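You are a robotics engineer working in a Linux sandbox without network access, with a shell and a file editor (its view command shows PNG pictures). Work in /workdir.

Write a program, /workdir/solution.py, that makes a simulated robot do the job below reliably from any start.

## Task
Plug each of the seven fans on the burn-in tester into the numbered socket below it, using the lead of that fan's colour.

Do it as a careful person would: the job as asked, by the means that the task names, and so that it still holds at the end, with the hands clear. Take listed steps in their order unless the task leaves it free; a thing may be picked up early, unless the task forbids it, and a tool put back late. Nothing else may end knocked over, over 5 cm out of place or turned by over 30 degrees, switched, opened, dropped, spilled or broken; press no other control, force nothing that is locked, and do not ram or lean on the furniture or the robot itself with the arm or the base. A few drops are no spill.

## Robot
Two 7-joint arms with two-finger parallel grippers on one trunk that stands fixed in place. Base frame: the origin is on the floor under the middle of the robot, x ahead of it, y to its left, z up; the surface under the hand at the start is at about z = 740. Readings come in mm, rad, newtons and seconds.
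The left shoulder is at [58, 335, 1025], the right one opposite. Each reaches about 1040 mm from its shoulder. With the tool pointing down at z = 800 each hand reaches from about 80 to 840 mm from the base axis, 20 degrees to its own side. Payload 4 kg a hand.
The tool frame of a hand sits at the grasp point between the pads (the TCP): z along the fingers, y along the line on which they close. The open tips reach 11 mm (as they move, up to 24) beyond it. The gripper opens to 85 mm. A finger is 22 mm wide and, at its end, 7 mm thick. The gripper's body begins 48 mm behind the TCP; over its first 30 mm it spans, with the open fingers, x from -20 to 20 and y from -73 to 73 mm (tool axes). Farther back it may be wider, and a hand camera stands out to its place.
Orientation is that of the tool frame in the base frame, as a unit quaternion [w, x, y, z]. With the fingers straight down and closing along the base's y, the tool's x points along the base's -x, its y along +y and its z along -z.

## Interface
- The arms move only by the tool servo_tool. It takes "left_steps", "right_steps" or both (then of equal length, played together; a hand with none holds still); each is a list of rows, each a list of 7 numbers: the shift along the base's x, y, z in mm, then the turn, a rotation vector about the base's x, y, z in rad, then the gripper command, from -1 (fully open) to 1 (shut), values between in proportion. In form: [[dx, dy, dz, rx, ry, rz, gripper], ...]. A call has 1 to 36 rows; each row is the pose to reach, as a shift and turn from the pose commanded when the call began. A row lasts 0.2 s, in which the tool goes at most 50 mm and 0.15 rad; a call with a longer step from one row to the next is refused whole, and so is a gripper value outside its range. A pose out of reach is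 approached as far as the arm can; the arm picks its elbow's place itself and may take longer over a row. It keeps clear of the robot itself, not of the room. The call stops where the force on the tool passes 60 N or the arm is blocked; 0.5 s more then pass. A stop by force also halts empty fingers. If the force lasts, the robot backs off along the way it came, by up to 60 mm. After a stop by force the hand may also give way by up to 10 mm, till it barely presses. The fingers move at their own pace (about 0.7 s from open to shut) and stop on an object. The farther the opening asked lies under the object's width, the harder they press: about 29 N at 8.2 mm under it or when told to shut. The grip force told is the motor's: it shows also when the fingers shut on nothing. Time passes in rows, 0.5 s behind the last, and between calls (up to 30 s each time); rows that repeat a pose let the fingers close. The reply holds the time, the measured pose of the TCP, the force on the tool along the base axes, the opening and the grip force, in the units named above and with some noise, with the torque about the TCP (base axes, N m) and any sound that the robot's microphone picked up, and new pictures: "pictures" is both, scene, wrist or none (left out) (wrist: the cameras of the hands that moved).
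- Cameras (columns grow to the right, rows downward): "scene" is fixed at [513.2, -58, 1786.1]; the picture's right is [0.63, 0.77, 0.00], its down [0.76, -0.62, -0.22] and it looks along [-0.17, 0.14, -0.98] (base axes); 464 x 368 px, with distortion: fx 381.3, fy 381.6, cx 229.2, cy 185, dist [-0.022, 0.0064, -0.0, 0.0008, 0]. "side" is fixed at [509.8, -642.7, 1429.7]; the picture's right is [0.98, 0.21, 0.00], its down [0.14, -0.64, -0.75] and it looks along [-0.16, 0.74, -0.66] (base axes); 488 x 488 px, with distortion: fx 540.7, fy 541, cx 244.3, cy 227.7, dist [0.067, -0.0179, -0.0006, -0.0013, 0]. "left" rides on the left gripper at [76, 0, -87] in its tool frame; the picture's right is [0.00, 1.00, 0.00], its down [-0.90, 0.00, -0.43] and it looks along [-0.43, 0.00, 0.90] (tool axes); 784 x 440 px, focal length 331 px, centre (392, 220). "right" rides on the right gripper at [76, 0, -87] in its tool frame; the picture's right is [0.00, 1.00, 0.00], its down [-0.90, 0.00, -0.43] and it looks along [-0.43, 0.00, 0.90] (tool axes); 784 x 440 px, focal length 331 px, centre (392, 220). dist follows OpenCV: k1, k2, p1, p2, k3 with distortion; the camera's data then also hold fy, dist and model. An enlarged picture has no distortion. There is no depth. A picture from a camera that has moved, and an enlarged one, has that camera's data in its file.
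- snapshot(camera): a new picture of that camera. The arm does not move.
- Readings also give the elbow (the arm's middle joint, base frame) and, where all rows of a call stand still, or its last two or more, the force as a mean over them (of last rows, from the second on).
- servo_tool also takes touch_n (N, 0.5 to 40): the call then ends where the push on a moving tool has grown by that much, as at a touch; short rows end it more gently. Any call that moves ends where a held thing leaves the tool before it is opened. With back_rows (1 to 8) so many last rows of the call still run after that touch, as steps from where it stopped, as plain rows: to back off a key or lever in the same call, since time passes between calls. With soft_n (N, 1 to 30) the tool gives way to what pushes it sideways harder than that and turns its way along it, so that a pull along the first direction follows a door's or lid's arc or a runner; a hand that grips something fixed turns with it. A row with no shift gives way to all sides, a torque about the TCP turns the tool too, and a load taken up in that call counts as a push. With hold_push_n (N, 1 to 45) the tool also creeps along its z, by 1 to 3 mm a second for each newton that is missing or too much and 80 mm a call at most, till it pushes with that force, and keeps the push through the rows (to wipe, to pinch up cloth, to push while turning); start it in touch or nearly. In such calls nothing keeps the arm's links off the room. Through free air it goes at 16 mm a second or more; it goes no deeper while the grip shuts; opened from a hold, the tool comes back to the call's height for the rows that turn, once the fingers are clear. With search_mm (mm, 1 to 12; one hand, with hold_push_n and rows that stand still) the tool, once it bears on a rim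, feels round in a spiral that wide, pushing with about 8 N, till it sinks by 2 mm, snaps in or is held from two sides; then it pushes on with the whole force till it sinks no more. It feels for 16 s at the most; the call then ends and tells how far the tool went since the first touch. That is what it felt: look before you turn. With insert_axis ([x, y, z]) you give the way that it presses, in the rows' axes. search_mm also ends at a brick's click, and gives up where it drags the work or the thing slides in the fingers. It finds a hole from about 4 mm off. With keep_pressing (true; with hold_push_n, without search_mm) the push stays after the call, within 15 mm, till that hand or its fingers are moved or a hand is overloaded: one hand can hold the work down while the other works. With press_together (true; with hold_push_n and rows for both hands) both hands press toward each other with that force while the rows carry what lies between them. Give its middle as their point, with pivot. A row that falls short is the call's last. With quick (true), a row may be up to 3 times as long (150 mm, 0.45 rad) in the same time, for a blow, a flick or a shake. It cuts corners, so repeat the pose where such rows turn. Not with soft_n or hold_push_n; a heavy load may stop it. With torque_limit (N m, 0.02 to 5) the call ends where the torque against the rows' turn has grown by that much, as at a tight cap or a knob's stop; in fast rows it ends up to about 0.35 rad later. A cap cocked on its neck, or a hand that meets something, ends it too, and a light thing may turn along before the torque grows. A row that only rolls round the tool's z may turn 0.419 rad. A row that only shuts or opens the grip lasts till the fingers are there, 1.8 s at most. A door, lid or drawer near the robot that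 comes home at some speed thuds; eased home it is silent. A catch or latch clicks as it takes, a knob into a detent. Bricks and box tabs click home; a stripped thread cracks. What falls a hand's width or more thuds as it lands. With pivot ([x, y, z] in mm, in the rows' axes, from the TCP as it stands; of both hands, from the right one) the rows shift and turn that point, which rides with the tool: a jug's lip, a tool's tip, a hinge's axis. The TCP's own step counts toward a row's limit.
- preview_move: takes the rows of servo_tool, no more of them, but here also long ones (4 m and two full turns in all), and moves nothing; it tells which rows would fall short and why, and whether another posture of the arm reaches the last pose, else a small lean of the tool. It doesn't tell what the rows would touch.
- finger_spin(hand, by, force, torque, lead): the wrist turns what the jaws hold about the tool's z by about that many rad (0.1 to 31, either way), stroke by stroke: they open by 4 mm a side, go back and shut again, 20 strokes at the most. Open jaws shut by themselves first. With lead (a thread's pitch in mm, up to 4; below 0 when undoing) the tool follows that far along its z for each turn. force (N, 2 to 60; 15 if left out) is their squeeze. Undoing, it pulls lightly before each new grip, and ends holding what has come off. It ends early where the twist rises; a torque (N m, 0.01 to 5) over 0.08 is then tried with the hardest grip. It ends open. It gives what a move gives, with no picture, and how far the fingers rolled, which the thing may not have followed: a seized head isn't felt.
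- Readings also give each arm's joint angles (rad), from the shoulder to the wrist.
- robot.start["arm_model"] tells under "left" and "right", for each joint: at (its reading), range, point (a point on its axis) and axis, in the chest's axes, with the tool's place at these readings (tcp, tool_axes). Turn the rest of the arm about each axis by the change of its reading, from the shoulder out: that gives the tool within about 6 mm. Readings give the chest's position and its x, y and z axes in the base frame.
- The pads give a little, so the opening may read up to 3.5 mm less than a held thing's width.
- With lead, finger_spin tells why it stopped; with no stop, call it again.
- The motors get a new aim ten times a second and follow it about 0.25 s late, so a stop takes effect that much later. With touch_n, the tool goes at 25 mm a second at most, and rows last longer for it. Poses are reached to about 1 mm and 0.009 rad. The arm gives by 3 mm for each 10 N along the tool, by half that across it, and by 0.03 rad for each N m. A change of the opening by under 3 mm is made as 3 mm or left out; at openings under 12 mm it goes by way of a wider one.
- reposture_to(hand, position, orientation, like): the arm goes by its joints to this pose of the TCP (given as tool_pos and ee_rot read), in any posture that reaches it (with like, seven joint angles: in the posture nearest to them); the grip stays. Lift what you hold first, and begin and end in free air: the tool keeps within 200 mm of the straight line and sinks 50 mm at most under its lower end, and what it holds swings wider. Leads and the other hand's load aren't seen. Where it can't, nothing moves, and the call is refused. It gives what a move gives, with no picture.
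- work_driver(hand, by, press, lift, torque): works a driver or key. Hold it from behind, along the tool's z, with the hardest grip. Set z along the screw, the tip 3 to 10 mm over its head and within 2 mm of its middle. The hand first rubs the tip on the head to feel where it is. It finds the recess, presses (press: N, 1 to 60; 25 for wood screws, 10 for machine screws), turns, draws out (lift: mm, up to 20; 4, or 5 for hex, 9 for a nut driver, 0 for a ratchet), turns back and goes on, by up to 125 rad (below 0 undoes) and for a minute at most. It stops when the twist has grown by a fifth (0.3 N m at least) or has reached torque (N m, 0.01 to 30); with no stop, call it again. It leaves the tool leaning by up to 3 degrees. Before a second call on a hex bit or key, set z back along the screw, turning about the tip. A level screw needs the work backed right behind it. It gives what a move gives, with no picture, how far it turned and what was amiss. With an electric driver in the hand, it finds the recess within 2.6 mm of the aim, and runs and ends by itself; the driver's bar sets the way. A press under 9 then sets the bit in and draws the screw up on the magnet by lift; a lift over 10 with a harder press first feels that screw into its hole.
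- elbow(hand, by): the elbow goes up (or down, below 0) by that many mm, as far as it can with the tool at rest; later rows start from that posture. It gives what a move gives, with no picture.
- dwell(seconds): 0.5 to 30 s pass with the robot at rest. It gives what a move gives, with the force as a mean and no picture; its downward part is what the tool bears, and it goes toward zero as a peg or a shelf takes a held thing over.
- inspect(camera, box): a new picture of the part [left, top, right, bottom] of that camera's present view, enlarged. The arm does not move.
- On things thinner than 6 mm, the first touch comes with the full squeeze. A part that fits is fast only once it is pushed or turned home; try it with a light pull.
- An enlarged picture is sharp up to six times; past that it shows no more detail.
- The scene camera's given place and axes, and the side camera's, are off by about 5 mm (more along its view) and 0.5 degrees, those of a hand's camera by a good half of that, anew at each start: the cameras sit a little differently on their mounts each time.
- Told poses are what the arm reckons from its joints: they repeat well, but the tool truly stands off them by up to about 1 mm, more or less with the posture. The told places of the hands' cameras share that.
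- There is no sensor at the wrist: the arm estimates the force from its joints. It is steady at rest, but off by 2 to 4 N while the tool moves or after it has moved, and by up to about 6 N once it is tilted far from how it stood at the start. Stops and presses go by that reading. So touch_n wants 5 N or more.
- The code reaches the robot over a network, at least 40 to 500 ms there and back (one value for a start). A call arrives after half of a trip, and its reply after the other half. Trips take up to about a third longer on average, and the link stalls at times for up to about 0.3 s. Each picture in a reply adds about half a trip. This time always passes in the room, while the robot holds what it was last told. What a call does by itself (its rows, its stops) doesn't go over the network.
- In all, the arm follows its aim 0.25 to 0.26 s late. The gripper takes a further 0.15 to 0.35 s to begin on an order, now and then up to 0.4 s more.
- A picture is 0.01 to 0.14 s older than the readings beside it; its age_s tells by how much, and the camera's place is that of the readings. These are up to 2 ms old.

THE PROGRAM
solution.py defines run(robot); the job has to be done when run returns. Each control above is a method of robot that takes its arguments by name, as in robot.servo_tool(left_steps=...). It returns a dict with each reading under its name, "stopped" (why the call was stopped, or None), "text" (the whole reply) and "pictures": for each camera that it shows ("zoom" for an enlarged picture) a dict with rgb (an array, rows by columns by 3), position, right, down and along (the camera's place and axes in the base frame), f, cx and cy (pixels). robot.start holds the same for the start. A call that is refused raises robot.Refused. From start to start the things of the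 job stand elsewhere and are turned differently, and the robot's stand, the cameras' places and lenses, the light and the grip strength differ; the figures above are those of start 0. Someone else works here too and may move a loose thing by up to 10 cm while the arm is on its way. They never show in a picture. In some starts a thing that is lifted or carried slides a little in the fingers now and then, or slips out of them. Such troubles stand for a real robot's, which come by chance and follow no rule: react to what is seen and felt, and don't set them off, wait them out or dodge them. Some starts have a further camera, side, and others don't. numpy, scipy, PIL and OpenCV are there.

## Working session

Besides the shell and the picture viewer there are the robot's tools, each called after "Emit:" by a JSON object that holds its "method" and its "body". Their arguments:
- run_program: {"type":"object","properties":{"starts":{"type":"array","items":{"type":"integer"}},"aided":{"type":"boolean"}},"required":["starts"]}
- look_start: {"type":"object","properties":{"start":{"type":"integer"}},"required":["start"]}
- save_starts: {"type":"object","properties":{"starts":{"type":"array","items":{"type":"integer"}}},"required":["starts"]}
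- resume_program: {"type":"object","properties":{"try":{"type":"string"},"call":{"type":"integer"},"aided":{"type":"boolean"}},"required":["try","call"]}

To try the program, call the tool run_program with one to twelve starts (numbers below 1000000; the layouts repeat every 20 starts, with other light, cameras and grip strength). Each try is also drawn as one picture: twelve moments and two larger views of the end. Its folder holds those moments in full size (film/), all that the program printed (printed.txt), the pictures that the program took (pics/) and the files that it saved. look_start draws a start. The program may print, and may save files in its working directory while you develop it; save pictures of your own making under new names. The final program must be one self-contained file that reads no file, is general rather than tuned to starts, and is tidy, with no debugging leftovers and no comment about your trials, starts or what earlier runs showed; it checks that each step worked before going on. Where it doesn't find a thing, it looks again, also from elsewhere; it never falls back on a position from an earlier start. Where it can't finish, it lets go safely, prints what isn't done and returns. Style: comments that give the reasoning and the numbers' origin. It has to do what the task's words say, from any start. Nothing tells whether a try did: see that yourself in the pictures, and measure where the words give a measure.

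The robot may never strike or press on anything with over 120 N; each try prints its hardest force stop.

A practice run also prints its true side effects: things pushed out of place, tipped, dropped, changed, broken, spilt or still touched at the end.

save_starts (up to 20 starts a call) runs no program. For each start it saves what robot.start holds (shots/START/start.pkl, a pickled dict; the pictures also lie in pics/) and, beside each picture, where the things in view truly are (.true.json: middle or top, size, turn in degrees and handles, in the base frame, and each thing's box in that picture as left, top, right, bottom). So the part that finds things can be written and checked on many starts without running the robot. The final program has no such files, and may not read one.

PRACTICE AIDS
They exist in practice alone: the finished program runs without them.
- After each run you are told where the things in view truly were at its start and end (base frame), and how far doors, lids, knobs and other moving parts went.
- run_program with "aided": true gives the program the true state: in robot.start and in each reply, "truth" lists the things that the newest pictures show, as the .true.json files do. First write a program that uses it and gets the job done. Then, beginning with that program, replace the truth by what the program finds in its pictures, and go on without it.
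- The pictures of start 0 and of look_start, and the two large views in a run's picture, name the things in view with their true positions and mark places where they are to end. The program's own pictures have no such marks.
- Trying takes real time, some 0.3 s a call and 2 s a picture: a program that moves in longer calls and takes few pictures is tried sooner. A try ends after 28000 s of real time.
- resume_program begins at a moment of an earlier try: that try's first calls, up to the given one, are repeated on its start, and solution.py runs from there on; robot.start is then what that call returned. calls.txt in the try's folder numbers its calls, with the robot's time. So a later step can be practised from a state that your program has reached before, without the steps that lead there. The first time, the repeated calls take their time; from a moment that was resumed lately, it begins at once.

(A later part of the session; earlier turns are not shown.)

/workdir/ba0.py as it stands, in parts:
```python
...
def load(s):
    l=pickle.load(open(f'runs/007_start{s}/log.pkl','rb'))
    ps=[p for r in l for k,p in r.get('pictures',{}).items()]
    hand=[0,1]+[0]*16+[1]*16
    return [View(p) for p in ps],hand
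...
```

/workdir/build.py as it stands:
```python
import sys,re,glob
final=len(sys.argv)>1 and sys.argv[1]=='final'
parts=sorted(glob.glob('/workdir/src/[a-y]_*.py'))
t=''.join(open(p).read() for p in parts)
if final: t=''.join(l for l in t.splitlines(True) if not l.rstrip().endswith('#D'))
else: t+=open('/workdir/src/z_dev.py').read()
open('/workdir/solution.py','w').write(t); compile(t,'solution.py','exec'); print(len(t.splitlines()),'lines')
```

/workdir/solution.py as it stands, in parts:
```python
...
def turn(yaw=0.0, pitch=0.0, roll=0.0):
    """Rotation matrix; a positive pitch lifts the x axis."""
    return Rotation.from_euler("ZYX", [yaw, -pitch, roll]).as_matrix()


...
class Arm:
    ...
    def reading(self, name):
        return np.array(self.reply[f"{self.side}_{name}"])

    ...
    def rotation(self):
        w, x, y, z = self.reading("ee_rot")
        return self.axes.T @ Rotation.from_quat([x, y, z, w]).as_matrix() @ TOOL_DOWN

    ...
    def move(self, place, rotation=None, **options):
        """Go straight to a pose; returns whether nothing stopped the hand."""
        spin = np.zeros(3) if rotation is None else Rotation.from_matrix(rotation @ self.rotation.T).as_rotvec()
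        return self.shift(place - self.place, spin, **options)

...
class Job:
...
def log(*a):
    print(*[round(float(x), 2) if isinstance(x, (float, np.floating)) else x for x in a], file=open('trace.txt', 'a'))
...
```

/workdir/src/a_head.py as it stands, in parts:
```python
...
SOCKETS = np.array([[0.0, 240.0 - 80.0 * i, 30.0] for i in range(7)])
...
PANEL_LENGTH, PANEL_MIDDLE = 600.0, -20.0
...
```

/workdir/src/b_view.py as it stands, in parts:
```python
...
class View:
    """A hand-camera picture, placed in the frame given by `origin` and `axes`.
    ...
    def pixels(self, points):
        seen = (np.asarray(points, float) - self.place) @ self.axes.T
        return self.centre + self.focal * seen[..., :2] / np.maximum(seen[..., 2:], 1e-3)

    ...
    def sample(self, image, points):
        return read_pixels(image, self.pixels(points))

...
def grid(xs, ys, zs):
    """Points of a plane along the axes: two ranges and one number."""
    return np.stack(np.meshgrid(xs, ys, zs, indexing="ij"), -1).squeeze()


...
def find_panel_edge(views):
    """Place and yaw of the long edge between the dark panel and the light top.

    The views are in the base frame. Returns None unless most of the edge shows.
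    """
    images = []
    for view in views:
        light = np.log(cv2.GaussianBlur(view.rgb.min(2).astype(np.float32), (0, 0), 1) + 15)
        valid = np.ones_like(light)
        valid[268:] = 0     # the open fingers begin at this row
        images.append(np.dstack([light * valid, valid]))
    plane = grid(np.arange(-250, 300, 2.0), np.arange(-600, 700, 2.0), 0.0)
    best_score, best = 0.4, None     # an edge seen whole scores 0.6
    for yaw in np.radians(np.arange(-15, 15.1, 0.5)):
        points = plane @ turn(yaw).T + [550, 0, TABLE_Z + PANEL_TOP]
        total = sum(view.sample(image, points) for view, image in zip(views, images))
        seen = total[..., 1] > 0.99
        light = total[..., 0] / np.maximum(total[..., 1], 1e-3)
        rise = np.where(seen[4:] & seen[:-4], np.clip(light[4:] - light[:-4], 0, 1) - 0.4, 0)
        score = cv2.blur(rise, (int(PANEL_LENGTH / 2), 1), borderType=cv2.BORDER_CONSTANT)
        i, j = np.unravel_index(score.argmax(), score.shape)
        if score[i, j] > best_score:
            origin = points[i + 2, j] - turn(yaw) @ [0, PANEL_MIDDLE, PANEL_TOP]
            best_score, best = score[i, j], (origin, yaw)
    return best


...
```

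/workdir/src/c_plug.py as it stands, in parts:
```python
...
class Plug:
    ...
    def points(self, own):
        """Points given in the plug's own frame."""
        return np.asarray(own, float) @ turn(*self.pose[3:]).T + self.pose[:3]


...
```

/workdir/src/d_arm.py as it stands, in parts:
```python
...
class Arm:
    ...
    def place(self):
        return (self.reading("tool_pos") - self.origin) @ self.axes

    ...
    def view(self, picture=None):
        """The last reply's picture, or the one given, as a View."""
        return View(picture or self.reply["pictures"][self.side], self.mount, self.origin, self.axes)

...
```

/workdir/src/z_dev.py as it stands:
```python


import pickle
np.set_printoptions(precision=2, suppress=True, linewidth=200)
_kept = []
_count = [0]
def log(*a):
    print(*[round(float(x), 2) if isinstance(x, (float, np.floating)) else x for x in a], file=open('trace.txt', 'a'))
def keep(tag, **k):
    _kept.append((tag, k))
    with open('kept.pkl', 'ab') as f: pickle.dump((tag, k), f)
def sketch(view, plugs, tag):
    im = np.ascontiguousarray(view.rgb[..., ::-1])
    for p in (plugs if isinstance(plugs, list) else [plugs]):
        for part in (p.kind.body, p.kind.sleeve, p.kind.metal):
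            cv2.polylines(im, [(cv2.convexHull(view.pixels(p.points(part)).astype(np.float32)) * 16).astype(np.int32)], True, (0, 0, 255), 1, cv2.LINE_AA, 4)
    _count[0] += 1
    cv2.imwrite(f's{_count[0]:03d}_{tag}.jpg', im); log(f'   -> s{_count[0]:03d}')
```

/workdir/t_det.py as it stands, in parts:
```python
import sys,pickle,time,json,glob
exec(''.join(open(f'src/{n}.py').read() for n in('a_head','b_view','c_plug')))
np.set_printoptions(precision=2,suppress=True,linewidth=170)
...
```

View /workdir/v/m.png

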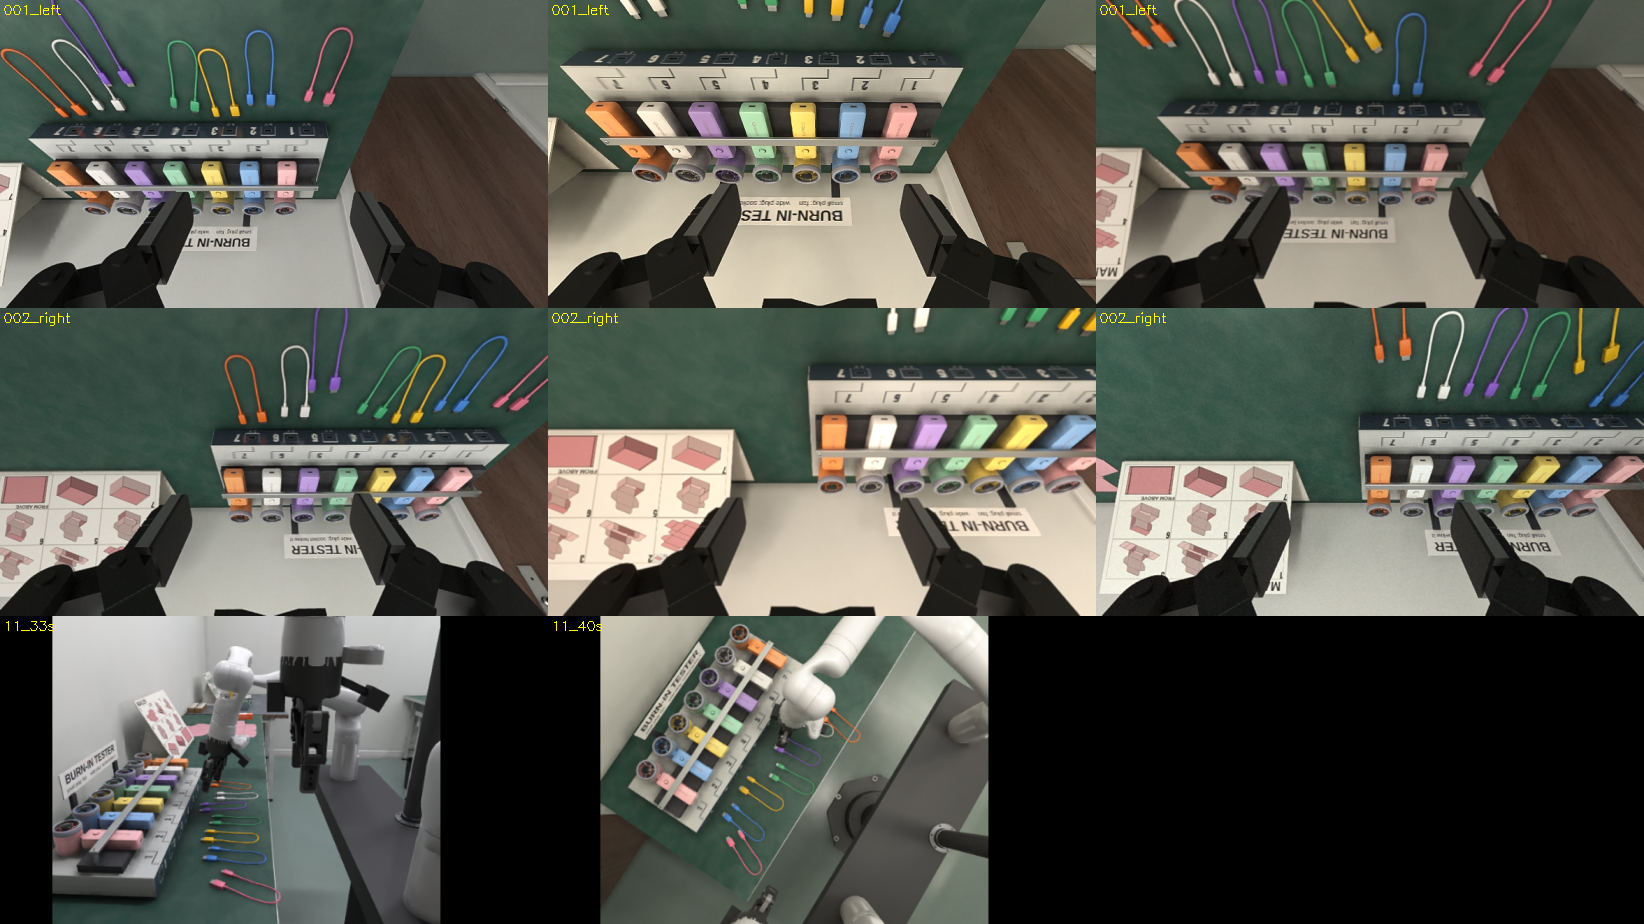

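```bash
cd /workdir && python - <<'E'
import pickle,numpy as np
np.set_printoptions(precision=3,suppress=True,linewidth=170)
s=pickle.load(open('shots/0/start.pkl','rb'))
import pprint
for side in ('left','right'):
    m=s['arm_model'][side]
    print(side, m.keys() if isinstance(m,dict) else type(m))
    for k,v in m.items():
        if k=='joints':
            for j in v: print('  ',j)
        else: print('  ',k,v)
for i in range(20):
    s=pickle.load(open(f'shots/{i}/start.pkl','rb'))
    print(i,s['left_tool_pos'],s['left_joint angles'],s['right_tool_pos'],s['right_joint angles'],s['chest position'])
E
```

```text
left dict_keys(['at', 'range', 'point', 'axis', 'slides', 'tcp', 'tool_axes'])
   at [-0.40753, 0.32184, -1.09537, 1.39295, 0.28519, 1.59453, 2.48308]
   range [[-3.05433, 3.05433], [-2.19911, 2.19911], [-3.05433, 3.05433], [0.03491, 2.53073], [-3.05433, 3.05433], [-2.04204, 2.04204], [-3.05433, 3.05433]]
   point [[60.0, 330.0, -128.4], [57.9, 334.9, 0.0], [116.4, 367.2, 199.6], [173.7, 388.7, 401.0], [334.7, 256.4, 408.0], [418.4, 191.4, 410.7], [418.5, 191.2, 243.3]]
   axis [[0.0, 0.0, -1.0], [-0.3964, 0.9181, 0.0], [0.2903, 0.1253, 0.9487], [0.5929, 0.7546, -0.2812], [0.7906, -0.6118, 0.0253], [0.612, 0.7909, 0.0001], [0.0012, -0.0009, -1.0]]
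   slides [False, False, False, False, False, False, False]
   tcp [418.7, 191.0, 101.2]
   tool_axes [[-1.0, 0.0001, -0.0012], [0.0001, 1.0, -0.0009], [0.0012, -0.0009, -1.0]]
right dict_keys(['at', 'range', 'point', 'axis', 'slides', 'tcp', 'tool_axes'])
   at [0.57212, 0.17715, -0.10559, 1.24267, 0.01815, 1.72281, 2.46982]
   range [[-3.05433, 3.05433], [-2.19911, 2.19911], [-3.05433, 3.05433], [0.03491, 2.53073], [-3.05433, 3.05433], [-2.04204, 2.04204], [-3.05433, 3.05433]]
   point [[60.0, -330.0, -128.4], [62.9, -334.5, 0.0], [97.5, -319.8, 207.1], [124.7, -294.7, 414.3], [281.8, -161.3, 445.9], [363.6, -95.9, 462.0], [363.4, -95.7, 294.5]]
   axis [[0.0, 0.0, 1.0], [-0.5415, 0.8407, 0.0], [-0.1482, -0.0955, -0.9843], [-0.6257, 0.7799, 0.0186], [-0.7728, -0.6164, -0.1513], [-0.6236, 0.7817, 0.0006], [0.0005, -0.0003, 1.0]]
   slides [False, False, False, False, False, False, False]
   tcp [363.3, -95.6, 152.5]
   tool_axes [[-1.0, -0.0017, 0.0005], [-0.0017, 1.0, 0.0003], [-0.0005, 0.0003, -1.0]]
0 [418.5, 191.1, 1126.1] [-0.408, 0.321, -1.096, 1.393, 0.284, 1.595, 2.484] [363.3, -95.5, 1177.2] [0.572, 0.178, -0.106, 1.243, 0.017, 1.723, 2.47] [0.0, -0.1, 1024.7]
1 [433.7, 150.0, 1127.4] [0.031, 0.291, -0.592, 1.306, 0.161, 1.59, 2.543] [427.9, -168.5, 1101.6] [-0.192, 0.307, -0.841, 1.419, 0.229, 1.513, 2.505] [0.0, 0.1, 1024.6]
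2 [421.7, 183.6, 1107.4] [-0.127, 0.241, -0.665, 1.44, 0.148, 1.511, 2.608] [345.9, -147.9, 1168.4] [0.408, 0.068, -0.171, 1.4, 0.012, 1.674, 2.564] [0.0, -0.1, 1024.9]
3 [413.9, 199.9, 1075.8] [-0.208, 0.222, -0.698, 1.567, 0.143, 1.405, 2.641] [441.1, -128.2, 1126.5] [0.122, 0.328, -0.543, 1.251, 0.168, 1.606, 2.508] [-0.0, 0.1, 1024.9]
4 [470.8, 414.0, 1080.3] [0.229, 0.276, 0.592, 1.461, -0.154, 1.45, -2.779] [448.2, -102.6, 1081.1] [0.227, 0.37, -0.454, 1.328, 0.159, 1.48, 2.473] [0.0, 0.1, 1024.9]
5 [446.7, 108.6, 1076.7] [0.227, 0.356, -0.433, 1.358, 0.148, 1.459, 2.491] [404.3, -219.0, 1150.5] [-0.569, 0.272, -1.183, 1.377, 0.253, 1.656, 2.562] [-0.0, -0.0, 1024.8]
6 [427.3, 169.5, 1112.3] [0.089, 0.236, -0.421, 1.398, 0.094, 1.529, 2.637] [444.1, -118.4, 1132.2] [0.244, 0.326, -0.391, 1.213, 0.122, 1.623, 2.536] [0.1, -0.2, 1024.8]
7 [348.9, 141.1, 1159.1] [0.241, 0.093, -0.379, 1.407, 0.035, 1.649, 2.527] [366.2, -85.6, 1176.4] [0.658, 0.194, -0.014, 1.223, 0.003, 1.724, 2.47] [0.0, -0.0, 1024.8]
8 [472.9, 268.0, 1075.8] [-0.616, 0.522, -1.265, 1.438, 0.496, 1.538, 2.517] [434.6, -151.1, 1109.7] [-0.037, 0.309, -0.681, 1.358, 0.192, 1.541, 2.513] [0.2, -0.2, 1024.8]
9 [404.5, 218.2, 1095.0] [-0.531, 0.253, -1.075, 1.548, 0.223, 1.473, 2.588] [451.1, -86.4, 1102.6] [0.346, 0.379, -0.33, 1.227, 0.119, 1.557, 2.487] [0.2, -0.0, 1024.9]
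10 [387.4, 248.2, 1147.2] [2.225, -0.52, 1.293, 1.504, 0.511, 1.766, 2.276] [374.3, -33.5, 1075.2] [0.684, 0.295, -0.094, 1.414, 0.028, 1.435, 2.363] [0.1, 0.1, 1024.8]
11 [393.8, 236.7, 1114.8] [-0.78, 0.478, -1.63, 1.529, 0.478, 1.634, 2.318] [455.4, -64.3, 1141.9] [0.414, 0.421, -0.312, 1.038, 0.127, 1.7, 2.456] [-0.1, -0.1, 1024.8]
12 [406.6, 214.7, 1123.4] [-0.571, 0.302, -1.211, 1.452, 0.283, 1.581, 2.52] [453.6, -77.5, 1048.7] [0.37, 0.405, -0.304, 1.358, 0.119, 1.395, 2.47] [0.2, 0.1, 1025.0]
13 [359.7, 286.2, 1172.3] [0.18, -0.023, 0.038, 1.478, 0.0, 1.686, 3.0] [454.3, -71.9, 1073.3] [0.389, 0.405, -0.297, 1.279, 0.115, 1.475, 2.466] [-0.0, 0.1, 1024.8]
14 [395.1, 373.0, 1174.8] [1.831, -0.431, 1.365, 1.412, 0.433, 1.801, 2.761] [375.3, -31.4, 1074.6] [0.686, 0.298, -0.096, 1.41, 0.028, 1.433, 2.361] [0.0, 0.0, 1024.9]
15 [414.7, 199.4, 1074.9] [-0.08, 0.199, -0.529, 1.573, 0.101, 1.395, 2.683] [350.4, -137.3, 1166.8] [0.585, 0.084, 0.003, 1.384, 0.0, 1.674, 2.56] [0.0, 0.0, 1024.7]
16 [519.6, 396.3, 1098.7] [0.422, 0.454, 0.953, 1.262, -0.365, 1.6, -2.674] [374.8, -33.0, 1076.1] [0.681, 0.295, -0.101, 1.412, 0.03, 1.435, 2.36] [-0.0, -0.1, 1024.7]
17 [410.6, 206.7, 1095.7] [-0.215, 0.195, -0.675, 1.527, 0.122, 1.463, 2.676] [431.8, -158.2, 1109.4] [0.007, 0.278, -0.581, 1.379, 0.15, 1.529, 2.566] [-0.1, -0.0, 1024.9]
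18 [381.3, 256.4, 1147.1] [2.187, -0.539, 1.241, 1.524, 0.52, 1.778, 2.264] [449.0, -98.9, 1106.1] [0.278, 0.365, -0.4, 1.246, 0.14, 1.557, 2.487] [-0.0, 0.1, 1024.8]
19 [414.5, 198.5, 1121.5] [-0.22, 0.216, -0.73, 1.429, 0.143, 1.55, 2.639] [465.9, -279.9, 1083.0] [-0.679, 0.513, -1.311, 1.445, 0.494, 1.553, 2.536] [0.0, -0.1, 1024.8]
```

```bash
cd /workdir && python build.py && cat >> solution.py <<'E'

def run(robot):
    j=Job(robot)
    def st(arm,tag):
        r=arm.reply; log(tag,arm.side,r['time'],arm.place,arm.reading('joint angles'),arm.reading('elbow'),r['stopped'],[l[:200] for l in r['text'].split('\n') if not l.startswith(('left','right','chest','time'))])
    for arm,s in ((j.left,1),(j.right,-1)):
        st(arm,'start')
        like=[-0.5,0.45,-0.9,1.6,0.45-np.pi,-1.3,-0.5]
        for pos in ([400,230*s,1080],):
            try:
                arm.reply=robot.reposture_to(hand=arm.side,position=pos,orientation=[0,0,1,0],like=like); st(arm,'rep')
            except robot.Refused as e: log('refused',str(e)[:400])
E
```

```text
691 lines
```

Emit:
{"method": "run_program", "body": {"starts": [10]}}

```text
start 10: the program ran to its end; ended at 27 s after 2 calls; force stops 0; side effects: none; picture: runs/013_start10/film.png
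truly, at the start (base frame, mm): test lead middle [408.0, 381.0, 742.0]; wide plug middle [483.0, 403.0, 744.0], turned -89.0 degrees; small plug middle [484.0, 363.0, 744.0], turned -89.0 degrees; test lead middle [454.0, 259.0, 742.0]; wide plug middle [519.0, 304.0, 744.0], turned -70.0 degrees; small plug middle [532.0, 267.0, 744.0], turned -70.0 degrees; test lead middle [410.0, 192.0, 742.0]; wide plug middle [481.0, 227.0, 744.0], turned -79.0 degrees; small plug middle [488.0, 187.0, 744.0], turned -79.0 degrees; test lead middle [422.0, 115.0, 742.0]; wide plug middle [495.0, 145.0, 744.0], turned -83.0 degrees; small plug middle [500.0, 106.0, 744.0], turned -83.0 degrees; test lead middle [397.0, 43.0, 744.0]; wide plug middle [473.0, 70.0, 744.0], turned -85.0 degrees; small plug middle [474.0, 30.0, 744.0], turned -84.0 degrees; test lead middle [395.0, -5.0, 743.0]
truly, at the end (base frame, mm): test lead middle [408.0, 381.0, 742.0]; wide plug middle [483.0, 403.0, 744.0], turned -89.0 degrees; small plug middle [484.0, 363.0, 744.0], turned -89.0 degrees; test lead middle [454.0, 259.0, 742.0]; wide plug middle [519.0, 304.0, 744.0], turned -70.0 degrees; small plug middle [532.0, 267.0, 744.0], turned -70.0 degrees; test lead middle [410.0, 192.0, 742.0]; wide plug middle [481.0, 227.0, 744.0], turned -79.0 degrees; small plug middle [488.0, 187.0, 744.0], turned -79.0 degrees; test lead middle [422.0, 115.0, 742.0]; wide plug middle [495.0, 145.0, 744.0], turned -83.0 degrees; small plug middle [500.0, 106.0, 744.0], turned -83.0 degrees; test lead middle [397.0, 43.0, 744.0]; wide plug middle [473.0, 70.0, 744.0], turned -85.0 degrees; small plug middle [474.0, 30.0, 744.0], turned -84.0 degrees; test lead middle [395.0, -5.0, 743.0]
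```

```bash
cd /workdir && cat runs/013_start10/trace.txt
```

```text
start left 0.0 [ 387.4  248.2 1147.2] [ 2.23 -0.52  1.29  1.5   0.51  1.77  2.28] [ 191.9  486.  1393.3] None []
rep left 14.3 [ 400.3  230.8 1080.6] [-0.54  0.21 -1.    1.61 -2.96 -1.41 -0.47] [ 125.9  380.  1438. ] None []
start right 0.0 [ 374.3  -33.5 1075.2] [ 0.68  0.29 -0.09  1.41  0.03  1.44  2.36] [ 158.1 -257.1 1427.9] None []
rep right 26.9 [ 399.9 -230.  1080. ] [-0.56  0.22 -1.04  1.62 -2.95 -1.41 -0.49] [ 127.9 -383.  1437. ] None []
```

```bash
cd /workdir && python build.py && cat >> solution.py <<'E'

def run(robot):
    j=Job(robot)
    def st(arm,tag,goal=None):
        r=arm.reply; e='' if goal is None else (round(float(np.linalg.norm(arm.place-goal[0])),1),round(float(np.degrees(Rotation.from_matrix(arm.rotation@goal[1].T).magnitude())),1))
        log(tag,arm.side[0],r['time'],e,arm.reading('joint angles'),arm.reading('elbow').round(),r['stopped'] or '',[l[:120] for l in r['text'].split('\n') if not l.startswith(('left','right','chest','time'))] or '')
    for arm,s in ((j.left,1),(j.right,-1)):
        like=[-0.5,0.45,-0.9,1.6,0.45-np.pi,-1.3,-0.5]
        arm.reply=robot.reposture_to(hand=arm.side,position=[400,300*s,1080],orientation=[0,0,1,0],like=like); st(arm,'rep')
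    for arm,s,ys in ((j.left,1,(430,250,0)),(j.right,-1,(-270,-100,100))):
        for x in (320,600):
          for y in ys:
            for yaw,pitch in ((0,0),(60,0),(-60,0),(0,25),(0,0)):
                p=np.array([x,y,890.]); R=turn(*np.radians([yaw,pitch]))
                arm.move(p,R); st(arm,(x,y,yaw,pitch),(p,R))
        arm.move(np.array([330,400*s,1040]),turn())
E
```

```text
691 lines
```

Emit:
{"method": "run_program", "body": {"starts": [2]}}

```text
start 2: the program ran to its end; ended at 195 s after 64 calls; force stops 0; side effects: none; picture: runs/014_start2/film.png
truly, at the start (base frame, mm): test lead middle [493.0, 320.0, 742.0]; wide plug middle [572.0, 328.0, 744.0], turned -100.0 degrees; small plug middle [565.0, 288.0, 744.0], turned -100.0 degrees; test lead middle [498.0, 198.0, 742.0]; wide plug middle [574.0, 216.0, 744.0], turned -92.0 degrees; small plug middle [573.0, 176.0, 744.0], turned -92.0 degrees; test lead middle [527.0, 119.0, 742.0]; wide plug middle [603.0, 144.0, 744.0], turned -87.0 degrees; small plug middle [605.0, 104.0, 744.0], turned -87.0 degrees; test lead middle [511.0, 66.0, 742.0]; wide plug middle [590.0, 66.0, 744.0], turned -105.0 degrees; small plug middle [580.0, 27.0, 744.0], turned -105.0 degrees; test lead middle [450.0, -63.0, 742.0]; wide plug middle [525.0, -38.0, 744.0], turned -86.0 degrees; small plug middle [527.0, -78.0, 744.0], turned -86.0 degrees; test lead middle [511.0, -108.0, 742.0]
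truly, at the end (base frame, mm): test lead middle [493.0, 320.0, 742.0]; wide plug middle [572.0, 328.0, 744.0], turned -100.0 degrees; small plug middle [565.0, 288.0, 744.0], turned -100.0 degrees; test lead middle [498.0, 198.0, 742.0]; wide plug middle [574.0, 216.0, 744.0], turned -92.0 degrees; small plug middle [573.0, 176.0, 744.0], turned -92.0 degrees; test lead middle [527.0, 119.0, 742.0]; wide plug middle [603.0, 144.0, 744.0], turned -87.0 degrees; small plug middle [605.0, 104.0, 744.0], turned -87.0 degrees; test lead middle [511.0, 66.0, 742.0]; wide plug middle [590.0, 66.0, 744.0], turned -105.0 degrees; small plug middle [580.0, 27.0, 744.0], turned -105.0 degrees; test lead middle [450.0, -63.0, 742.0]; wide plug middle [525.0, -38.0, 744.0], turned -86.0 degrees; small plug middle [527.0, -78.0, 744.0], turned -86.0 degrees; test lead middle [511.0, -108.0, 742.0]
```

```bash
cd /workdir && cat runs/014_start2/trace.txt | sed 's/  */ /g'
```

```text
rep l 13.0 [-0.77 0.17 -1. 1.64 -2.99 -1.41 -0.25] [ 102. 383. 1440.] 
rep r 27.6 [-0.79 0.17 -1.02 1.65 -2.99 -1.41 -0.25] [ 101. -383. 1440.] 
(320, 430, 0, 0) l 29.6 (0.3, 0.5) [-1.08 0.28 -0.84 2.24 -2.85 -0.73 0.03] [ 106. 431. 1431.] 
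(320, 430, 60, 0) l 32.0 (0.5, 0.2) [-0.86 0.23 -0.57 2.24 -2.95 -0.71 -0.89] [ 115. 403. 1436.] 
(320, 430, -60, 0) l 36.3 (0.4, 0.3) [-1.26 0.39 -1.13 2.23 -2.64 -0.8 0.85] [ 98. 480. 1416.] 
(320, 430, 0, 25) l 39.1 (2.0, 6.4) [-1.86 0.27 -1.41 2.53 -2.85 -0.23 0.34] [ 19. 430. 1432.] 
(320, 430, 0, 0) l 40.5 (1.4, 0.4) [-1.22 0.36 -1.06 2.23 -2.71 -0.79 -0.13] [ 100. 466. 1421.] 
(320, 250, 0, 0) l 42.3 (0.9, 0.2) [-0.54 0.32 -1.02 2.25 -2.73 -0.76 -0.76] [ 165. 403. 1426.] 
(320, 250, 60, 0) l 44.8 (0.5, 0.5) [-0.33 0.24 -0.73 2.25 -2.9 -0.73 -1.62] [ 148. 367. 1435.] 
(320, 250, -60, 0) l 49.0 (0.3, 0.4) [-0.7 0.49 -1.33 2.25 -2.51 -0.87 0.01] [ 201. 464. 1398.] 
(320, 250, 0, 25) l 52.0 (2.2, 13.9) [-0.92 0.21 -1.47 2.53 -2.2 -0.42 -1.12] [ 99. 400. 1438.] 
(320, 250, 0, 0) l 53.5 (0.9, 0.5) [-0.7 0.5 -1.33 2.25 -2.5 -0.88 -1.04] [ 204. 465. 1397.] 
(320, 0, 0, 0) l 55.7 (0.9, 0.3) [ 0.25 0.69 -1.03 1.81 -2.46 -1.05 -1.55] [ 316. 273. 1354.] 
(320, 0, 60, 0) l 58.1 (0.5, 0.4) [ 0.4 0.56 -0.74 1.82 -2.68 -0.93 -2.4 ] [ 266. 251. 1383.] 
(320, 0, -60, 0) l 62.4 (0.6, 0.3) [ 0.16 0.84 -1.28 1.81 -2.27 -1.2 -0.67] [ 367. 290. 1310.] 
(320, 0, 0, 25) l 65.0 (1.0, 0.5) [ 0.59 0.53 -0.84 2.06 -2.04 -0.96 -2.13] [ 238. 219. 1390.] 
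(320, 0, 0, 0) l 66.5 (1.0, 0.4) [ 0.24 0.7 -1.06 1.81 -2.44 -1.06 -1.56] [ 322. 276. 1350.] 
(600, 430, 0, 0) l 69.7 (1.4, 0.3) [-0.68 0.96 -1.08 1.32 -2.3 -1.33 -0.4 ] [ 321. 553. 1269.] 
(600, 430, 60, 0) l 72.2 (1.6, 0.3) [-0.61 0.87 -0.87 1.34 -2.48 -1.23 -1.34] [ 316. 518. 1301.] 
(600, 430, -60, 0) l 76.4 (0.7, 0.3) [-0.73 1.06 -1.28 1.33 -2.14 -1.44 0.56] [ 325. 581. 1234.] 
(600, 430, 0, 25) l 79.1 (0.7, 0.2) [-0.92 0.79 -1.1 1.84 -1.99 -0.69 -0.74] [ 234. 570. 1324.] 
(600, 430, 0, 0) l 80.6 (0.5, 0.3) [-0.69 0.97 -1.1 1.33 -2.28 -1.34 -0.41] [ 320. 557. 1266.] 
(600, 250, 0, 0) l 82.2 (1.1, 0.4) [-0.35 0.95 -1.07 1.35 -2.31 -1.32 -0.74] [ 375. 455. 1274.] 
(600, 250, 60, 0) l 84.7 (1.2, 0.1) [-0.28 0.86 -0.85 1.35 -2.49 -1.22 -1.66] [ 360. 425. 1304.] 
(600, 250, -60, 0) l 88.9 (0.4, 0.4) [-0.4 1.05 -1.26 1.34 -2.16 -1.42 0.24] [ 389. 480. 1240.] 
(600, 250, 0, 25) l 91.6 (0.7, 0.2) [-0.45 0.74 -1.02 1.85 -1.9 -0.77 -1.21] [ 308. 460. 1339.] 
(600, 250, 0, 0) l 93.2 (1.0, 0.3) [-0.36 0.96 -1.1 1.35 -2.28 -1.33 -0.75] [ 377. 459. 1269.] 
(600, 0, 0, 0) l 95.2 (0.7, 0.3) [ 0.22 1.08 -0.99 0.92 -2.3 -1.47 -0.95] [ 422. 259. 1227.] 
(600, 0, 60, 0) l 97.8 (0.3, 0.2) [ 0.26 1.03 -0.83 0.93 -2.44 -1.42 -1.95] [ 409. 246. 1244.] 
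(600, 0, -60, 0) l 102.0 (1.0, 0.3) [ 0.18 1.13 -1.15 0.93 -2.17 -1.52 0.04] [ 434. 269. 1208.] 
(600, 0, 0, 25) l 104.7 (1.1, 0.2) [ 0.21 0.87 -0.87 1.46 -1.96 -1.03 -1.44] [ 373. 270. 1299.] 
(600, 0, 0, 0) l 106.1 (0.4, 0.3) [ 0.22 1.09 -1. 0.92 -2.3 -1.47 -0.95] [ 423. 259. 1226.] 
(320, -270, 0, 0) r 111.4 (1.2, 0.2) [-0.55 0.27 -0.93 2.27 -2.81 -0.73 -0.6 ] [ 148. -394. 1431.] 
(320, -270, 60, 0) r 113.8 (1.1, 0.3) [-0.75 0.42 -1.24 2.26 -2.59 -0.82 0.18] [ 175. -451. 1411.] 
(320, -270, -60, 0) r 118.1 (0.7, 0.4) [-0.35 0.22 -0.66 2.27 -2.94 -0.72 -1.51] [ 140. -366. 1436.] 
(320, -270, 0, 25) r 121.3 (1.0, 14.7) [-0.89 0.22 -1.46 2.53 -2.17 -0.51 -1.62] [ 105. -404. 1437.] 
(320, -270, 0, 0) r 122.7 (0.5, 0.4) [-0.82 0.62 -1.49 2.27 -2.37 -0.98 -1.14] [ 215. -513. 1371.] 
(320, -100, 0, 0) r 124.4 (0.8, 0.6) [-0.1 0.65 -1.23 2.03 -2.4 -1.02 -1.51] [ 308. -365. 1363.] 
(320, -100, 60, 0) r 126.8 (1.1, 0.4) [-0.17 0.85 -1.48 2.04 -2.21 -1.2 -0.66] [ 366. -394. 1307.] 
(320, -100, -60, 0) r 131.0 (0.4, 0.3) [ 0.03 0.48 -0.94 2.04 -2.62 -0.87 -2.32] [ 252. -332. 1399.] 
(320, -100, 0, 25) r 133.7 (0.4, 0.4) [ 0.27 0.39 -0.98 2.33 -1.99 -0.8 -2.11] [ 210. -297. 1417.] 
(320, -100, 0, 0) r 135.1 (0.7, 0.3) [-0.1 0.65 -1.23 2.04 -2.4 -1.01 -1.5 ] [ 306. -366. 1365.] 
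(320, 100, 0, 0) r 137.7 (1.1, 0.3) [ 0.47 0.85 -1.04 1.52 -2.37 -1.22 -1.64] [ 344. -195. 1305.] 
(320, 100, 60, 0) r 140.9 (1.4, 0.3) [ 0.41 0.98 -1.27 1.52 -2.19 -1.35 -0.72] [ 383. -202. 1263.] 
(320, 100, -60, 0) r 145.2 (0.8, 0.2) [ 0.57 0.75 -0.8 1.52 -2.57 -1.12 -2.54] [ 304. -183. 1335.] 
(320, 100, 0, 25) r 147.8 (0.9, 0.4) [ 0.76 0.7 -0.81 1.75 -2.06 -1.11 -2.07] [ 260. -150. 1348.] 
(320, 100, 0, 0) r 149.4 (1.0, 0.1) [ 0.47 0.84 -1.02 1.52 -2.39 -1.21 -1.63] [ 341. -195. 1308.] 
(600, -270, 0, 0) r 152.4 (1.1, 0.2) [-0.39 0.95 -1.07 1.35 -2.31 -1.31 -0.69] [ 369. -468. 1275.] 
(600, -270, 60, 0) r 154.9 (0.5, 0.4) [-0.45 1.04 -1.26 1.36 -2.15 -1.41 0.26] [ 381. -494. 1242.] 
(600, -270, -60, 0) r 159.1 (0.6, 0.5) [-0.32 0.85 -0.84 1.35 -2.51 -1.22 -1.62] [ 355. -436. 1305.] 
(600, -270, 0, 25) r 161.8 (1.1, 0.3) [-0.47 0.7 -0.96 1.87 -1.93 -0.7 -1.17] [ 295. -459. 1349.] 
(600, -270, 0, 0) r 163.2 (1.1, 0.5) [-0.4 0.93 -1.05 1.36 -2.34 -1.29 -0.67] [ 365. -467. 1280.] 
(600, -100, 0, 0) r 164.9 (1.5, 0.5) [-0.01 1. -1. 1.16 -2.33 -1.37 -0.9 ] [ 410. -342. 1258.] 
(600, -100, 60, 0) r 167.3 (1.0, 0.3) [-0.05 1.07 -1.17 1.16 -2.2 -1.45 0.09] [ 425. -359. 1232.] 
(600, -100, -60, 0) r 171.6 (0.9, 0.3) [ 0.06 0.92 -0.77 1.16 -2.53 -1.29 -1.84] [ 391. -317. 1285.] 
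(600, -100, 0, 25) r 174.2 (1.5, 0.1) [ 0.01 0.75 -0.83 1.69 -1.99 -0.85 -1.38] [ 343. -335. 1336.] 
(600, -100, 0, 0) r 175.7 (0.9, 0.4) [-0.01 0.98 -0.96 1.16 -2.37 -1.35 -0.87] [ 407. -340. 1263.] 
(600, 100, 0, 0) r 178.2 (1.1, 0.3) [ 0.52 1.2 -0.87 0.48 -2.34 -1.62 -0.88] [ 404. -144. 1181.] 
(600, 100, 60, 0) r 181.4 (0.8, 0.1) [ 0.5 1.22 -0.99 0.48 -2.24 -1.64 0.14] [ 408. -148. 1175.] 
(600, 100, -60, 0) r 185.8 (0.7, 0.2) [ 0.52 1.19 -0.81 0.49 -2.4 -1.6 -1.92] [ 401. -143. 1186.] 
(600, 100, 0, 25) r 189.2 (1.1, 0.5) [ 0.45 0.97 -0.8 1.19 -2.01 -1.13 -1.4 ] [ 373. -186. 1266.] 
(600, 100, 0, 0) r 190.7 (0.8, 0.3) [ 0.51 1.21 -0.93 0.48 -2.29 -1.62 -0.89] [ 405. -145. 1179.] 
```

```bash
cd /workdir && cat > dev.py <<'E'
import sys,pickle,time,json,glob,os
exec(''.join(l for p in sorted(glob.glob('/workdir/src/[a-y]_*.py')) for l in open(p) if not l.rstrip().endswith('#D')))
np.set_printoptions(precision=2,suppress=True,linewidth=170)
def load_pic(f):
    j=json.load(open(f[:-4]+'.json')); j['rgb']=cv2.imread(f)[...,::-1].copy(); return j
def kept(d):
    out=[]
    if not os.path.exists(d+'/kept.pkl'): return out
    with open(d+'/kept.pkl','rb') as f:
        while True:
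            try: out.append(pickle.load(f))
            except EOFError: return out
def kview(k): return View(k['picture'],k['mount'],k['origin'],k['axes'])
def draw(im,view,p,col=(255,0,0)):
    for part in (p.kind.body,p.kind.sleeve,p.kind.metal):
        cv2.polylines(im,[(cv2.convexHull(view.pixels(p.points(part)).astype(np.float32))*16).astype(np.int32)],True,col,1,cv2.LINE_AA,4)
E
cat runs/011_start2/pics/001_left.json | head -c 600; echo
python - <<'E'
b=open('/workdir/src/b_view.py').read()
b=b.replace("best_score, best = 0.4, None     # an edge seen whole scores 0.6","best_score, best = 0.25, None    # an edge seen whole scores up to 0.6")
b=b.replace("seen[4:] & seen[:-4], np.clip(light[4:] - light[:-4], 0, 1)","seen[8:] & seen[:-8], np.clip(light[8:] - light[:-8], 0, 1)")
b=b.replace("score = cv2.blur(rise, (int(PANEL_LENGTH / 2), 1), borderType","score = cv2.blur(rise, (int(PANEL_LENGTH / 2), 7), borderType")
b=b.replace("origin = points[i + 2, j]","origin = points[i + 4, j]")
open('/workdir/src/b_view.py','w').write(b)
E
python - <<'E'
exec(open('/workdir/dev.py').read().replace("exec(''.join(","exec(''.join(l.replace('    return best\\n','    return best, best_score\\n') for l in (").replace("endswith('#D')))","endswith('#D'))))"))
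for d in sorted(glob.glob('/workdir/runs/01[12]_*')):
    vs=[View(load_pic(f'{d}/pics/{n}.png'),np.zeros(6),np.zeros(3),np.eye(3)) for n in('001_left','002_right')]
    print(d[-7:],*[(lambda e:(e[0] and (e[0][0][:2],round(float(np.degrees(e[0][1])),1)),round(float(e[1]),2)))(find_panel_edge(v)) for v in (vs,vs[:1])])
E
```

```text
{"position": [293.5, 219.8, 1105.3], "right": [0.0016, 1.0, -0.0007], "down": [0.6251, -0.0004, 0.7805], "along": [0.7805, -0.0017, -0.6251], "f": 331.2, "cx": 392.0, "cy": 220.0, "age_s": 0.033}
_start1 ((array([484.  ,  -0.58]), 0.5), 0.55) ((array([483.99,   1.42]), 0.5), 0.4)
start10 ((array([585.36, 155.7 ]), -0.5), 0.56) ((array([585.36, 155.7 ]), -0.5), 0.53)
_start2 ((array([632.,  46.]), 0.0), 0.46) ((array([636.,  48.]), 0.0), 0.52)
_start3 ((array([588.,  52.]), 0.0), 0.55) ((array([588.,  50.]), 0.0), 0.52)
_start4 ((array([434., 102.]), 0.0), 0.56) ((array([434., 102.]), 0.0), 0.47)
_start5 ((array([538.,   2.]), 0.0), 0.57) ((array([538.,   6.]), 0.0), 0.46)
_start6 ((array([536.,  54.]), 0.0), 0.55) ((array([535.51,  55.88]), 0.5), 0.49)
_start7 ((array([540.,  56.]), 0.0), 0.54) ((array([540.,  58.]), 0.0), 0.49)
_start8 ((array([538., 106.]), 0.0), 0.56) ((array([538., 106.]), 0.0), 0.53)
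_start9 ((array([534., 104.]), 0.0), 0.54) ((array([536., 104.]), 0.0), 0.54)
_start0 ((array([484.,  52.]), 0.0), 0.56) ((array([484.,  54.]), 0.0), 0.46)
start11 ((array([531.09, 103.84]), 0.5), 0.56) ((array([531.09, 103.84]), 0.5), 0.53)
start12 ((array([584., 104.]), 0.0), 0.55) ((array([586., 102.]), 0.0), 0.52)
start13 ((array([582., 104.]), 0.0), 0.5) ((array([580., 104.]), 0.0), 0.53)
start14 ((array([480., 152.]), 0.0), 0.42) ((array([478., 152.]), 0.0), 0.52)
start15 ((array([532.,   0.]), 0.0), 0.53) ((array([528.,   6.]), 0.0), 0.46)
start16 ((array([436., 150.]), 0.0), 0.55) ((array([436., 158.]), 0.0), 0.51)
start17 ((array([536.,  56.]), 0.0), 0.56) ((array([534.,  56.]), 0.0), 0.5)
start18 ((array([584.69, 150.31]), 0.5), 0.38) ((array([579.33, 151.75]), -0.5), 0.49)
start19 ((array([438.,   2.]), 0.0), 0.56) ((array([436.,   6.]), 0.0), 0.39)
```

```bash
cd /workdir && cat > t_top.py <<'E'
exec(open('/workdir/dev.py').read())
ims=[]
for d in sorted(glob.glob('/workdir/runs/01[12]_*'),key=lambda d:int(d.split('start')[1])):
    vs=[kview(k) for t,k in kept(d) if t=='over']
    if len(vs)<4: continue
    P=grid(np.arange(10,-200,-0.8),np.arange(350,-350,-0.8),4.0)
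    near=np.argmin([abs(P[...,1]-v.place[1]) for v in vs],0)
    im=np.choose(near[...,None],[v.sample(v.rgb,P) for v in vs]).copy()
    for y in SOCKETS[:,1]: cv2.line(im,(int((350-y)/.8),0),(int((350-y)/.8),18),(255,0,0),2)
    cv2.putText(im,d.split('start')[1],(5,40),0,1,(255,255,0),2); ims.append(im)
if len(ims)%2: ims.append(ims[0]*0)
cv2.imwrite('v/m.png',np.vstack([np.hstack(ims[i:i+2]) for i in range(0,len(ims),2)])[...,::-1])
E
python t_top.py
```

```text
(no output)
```

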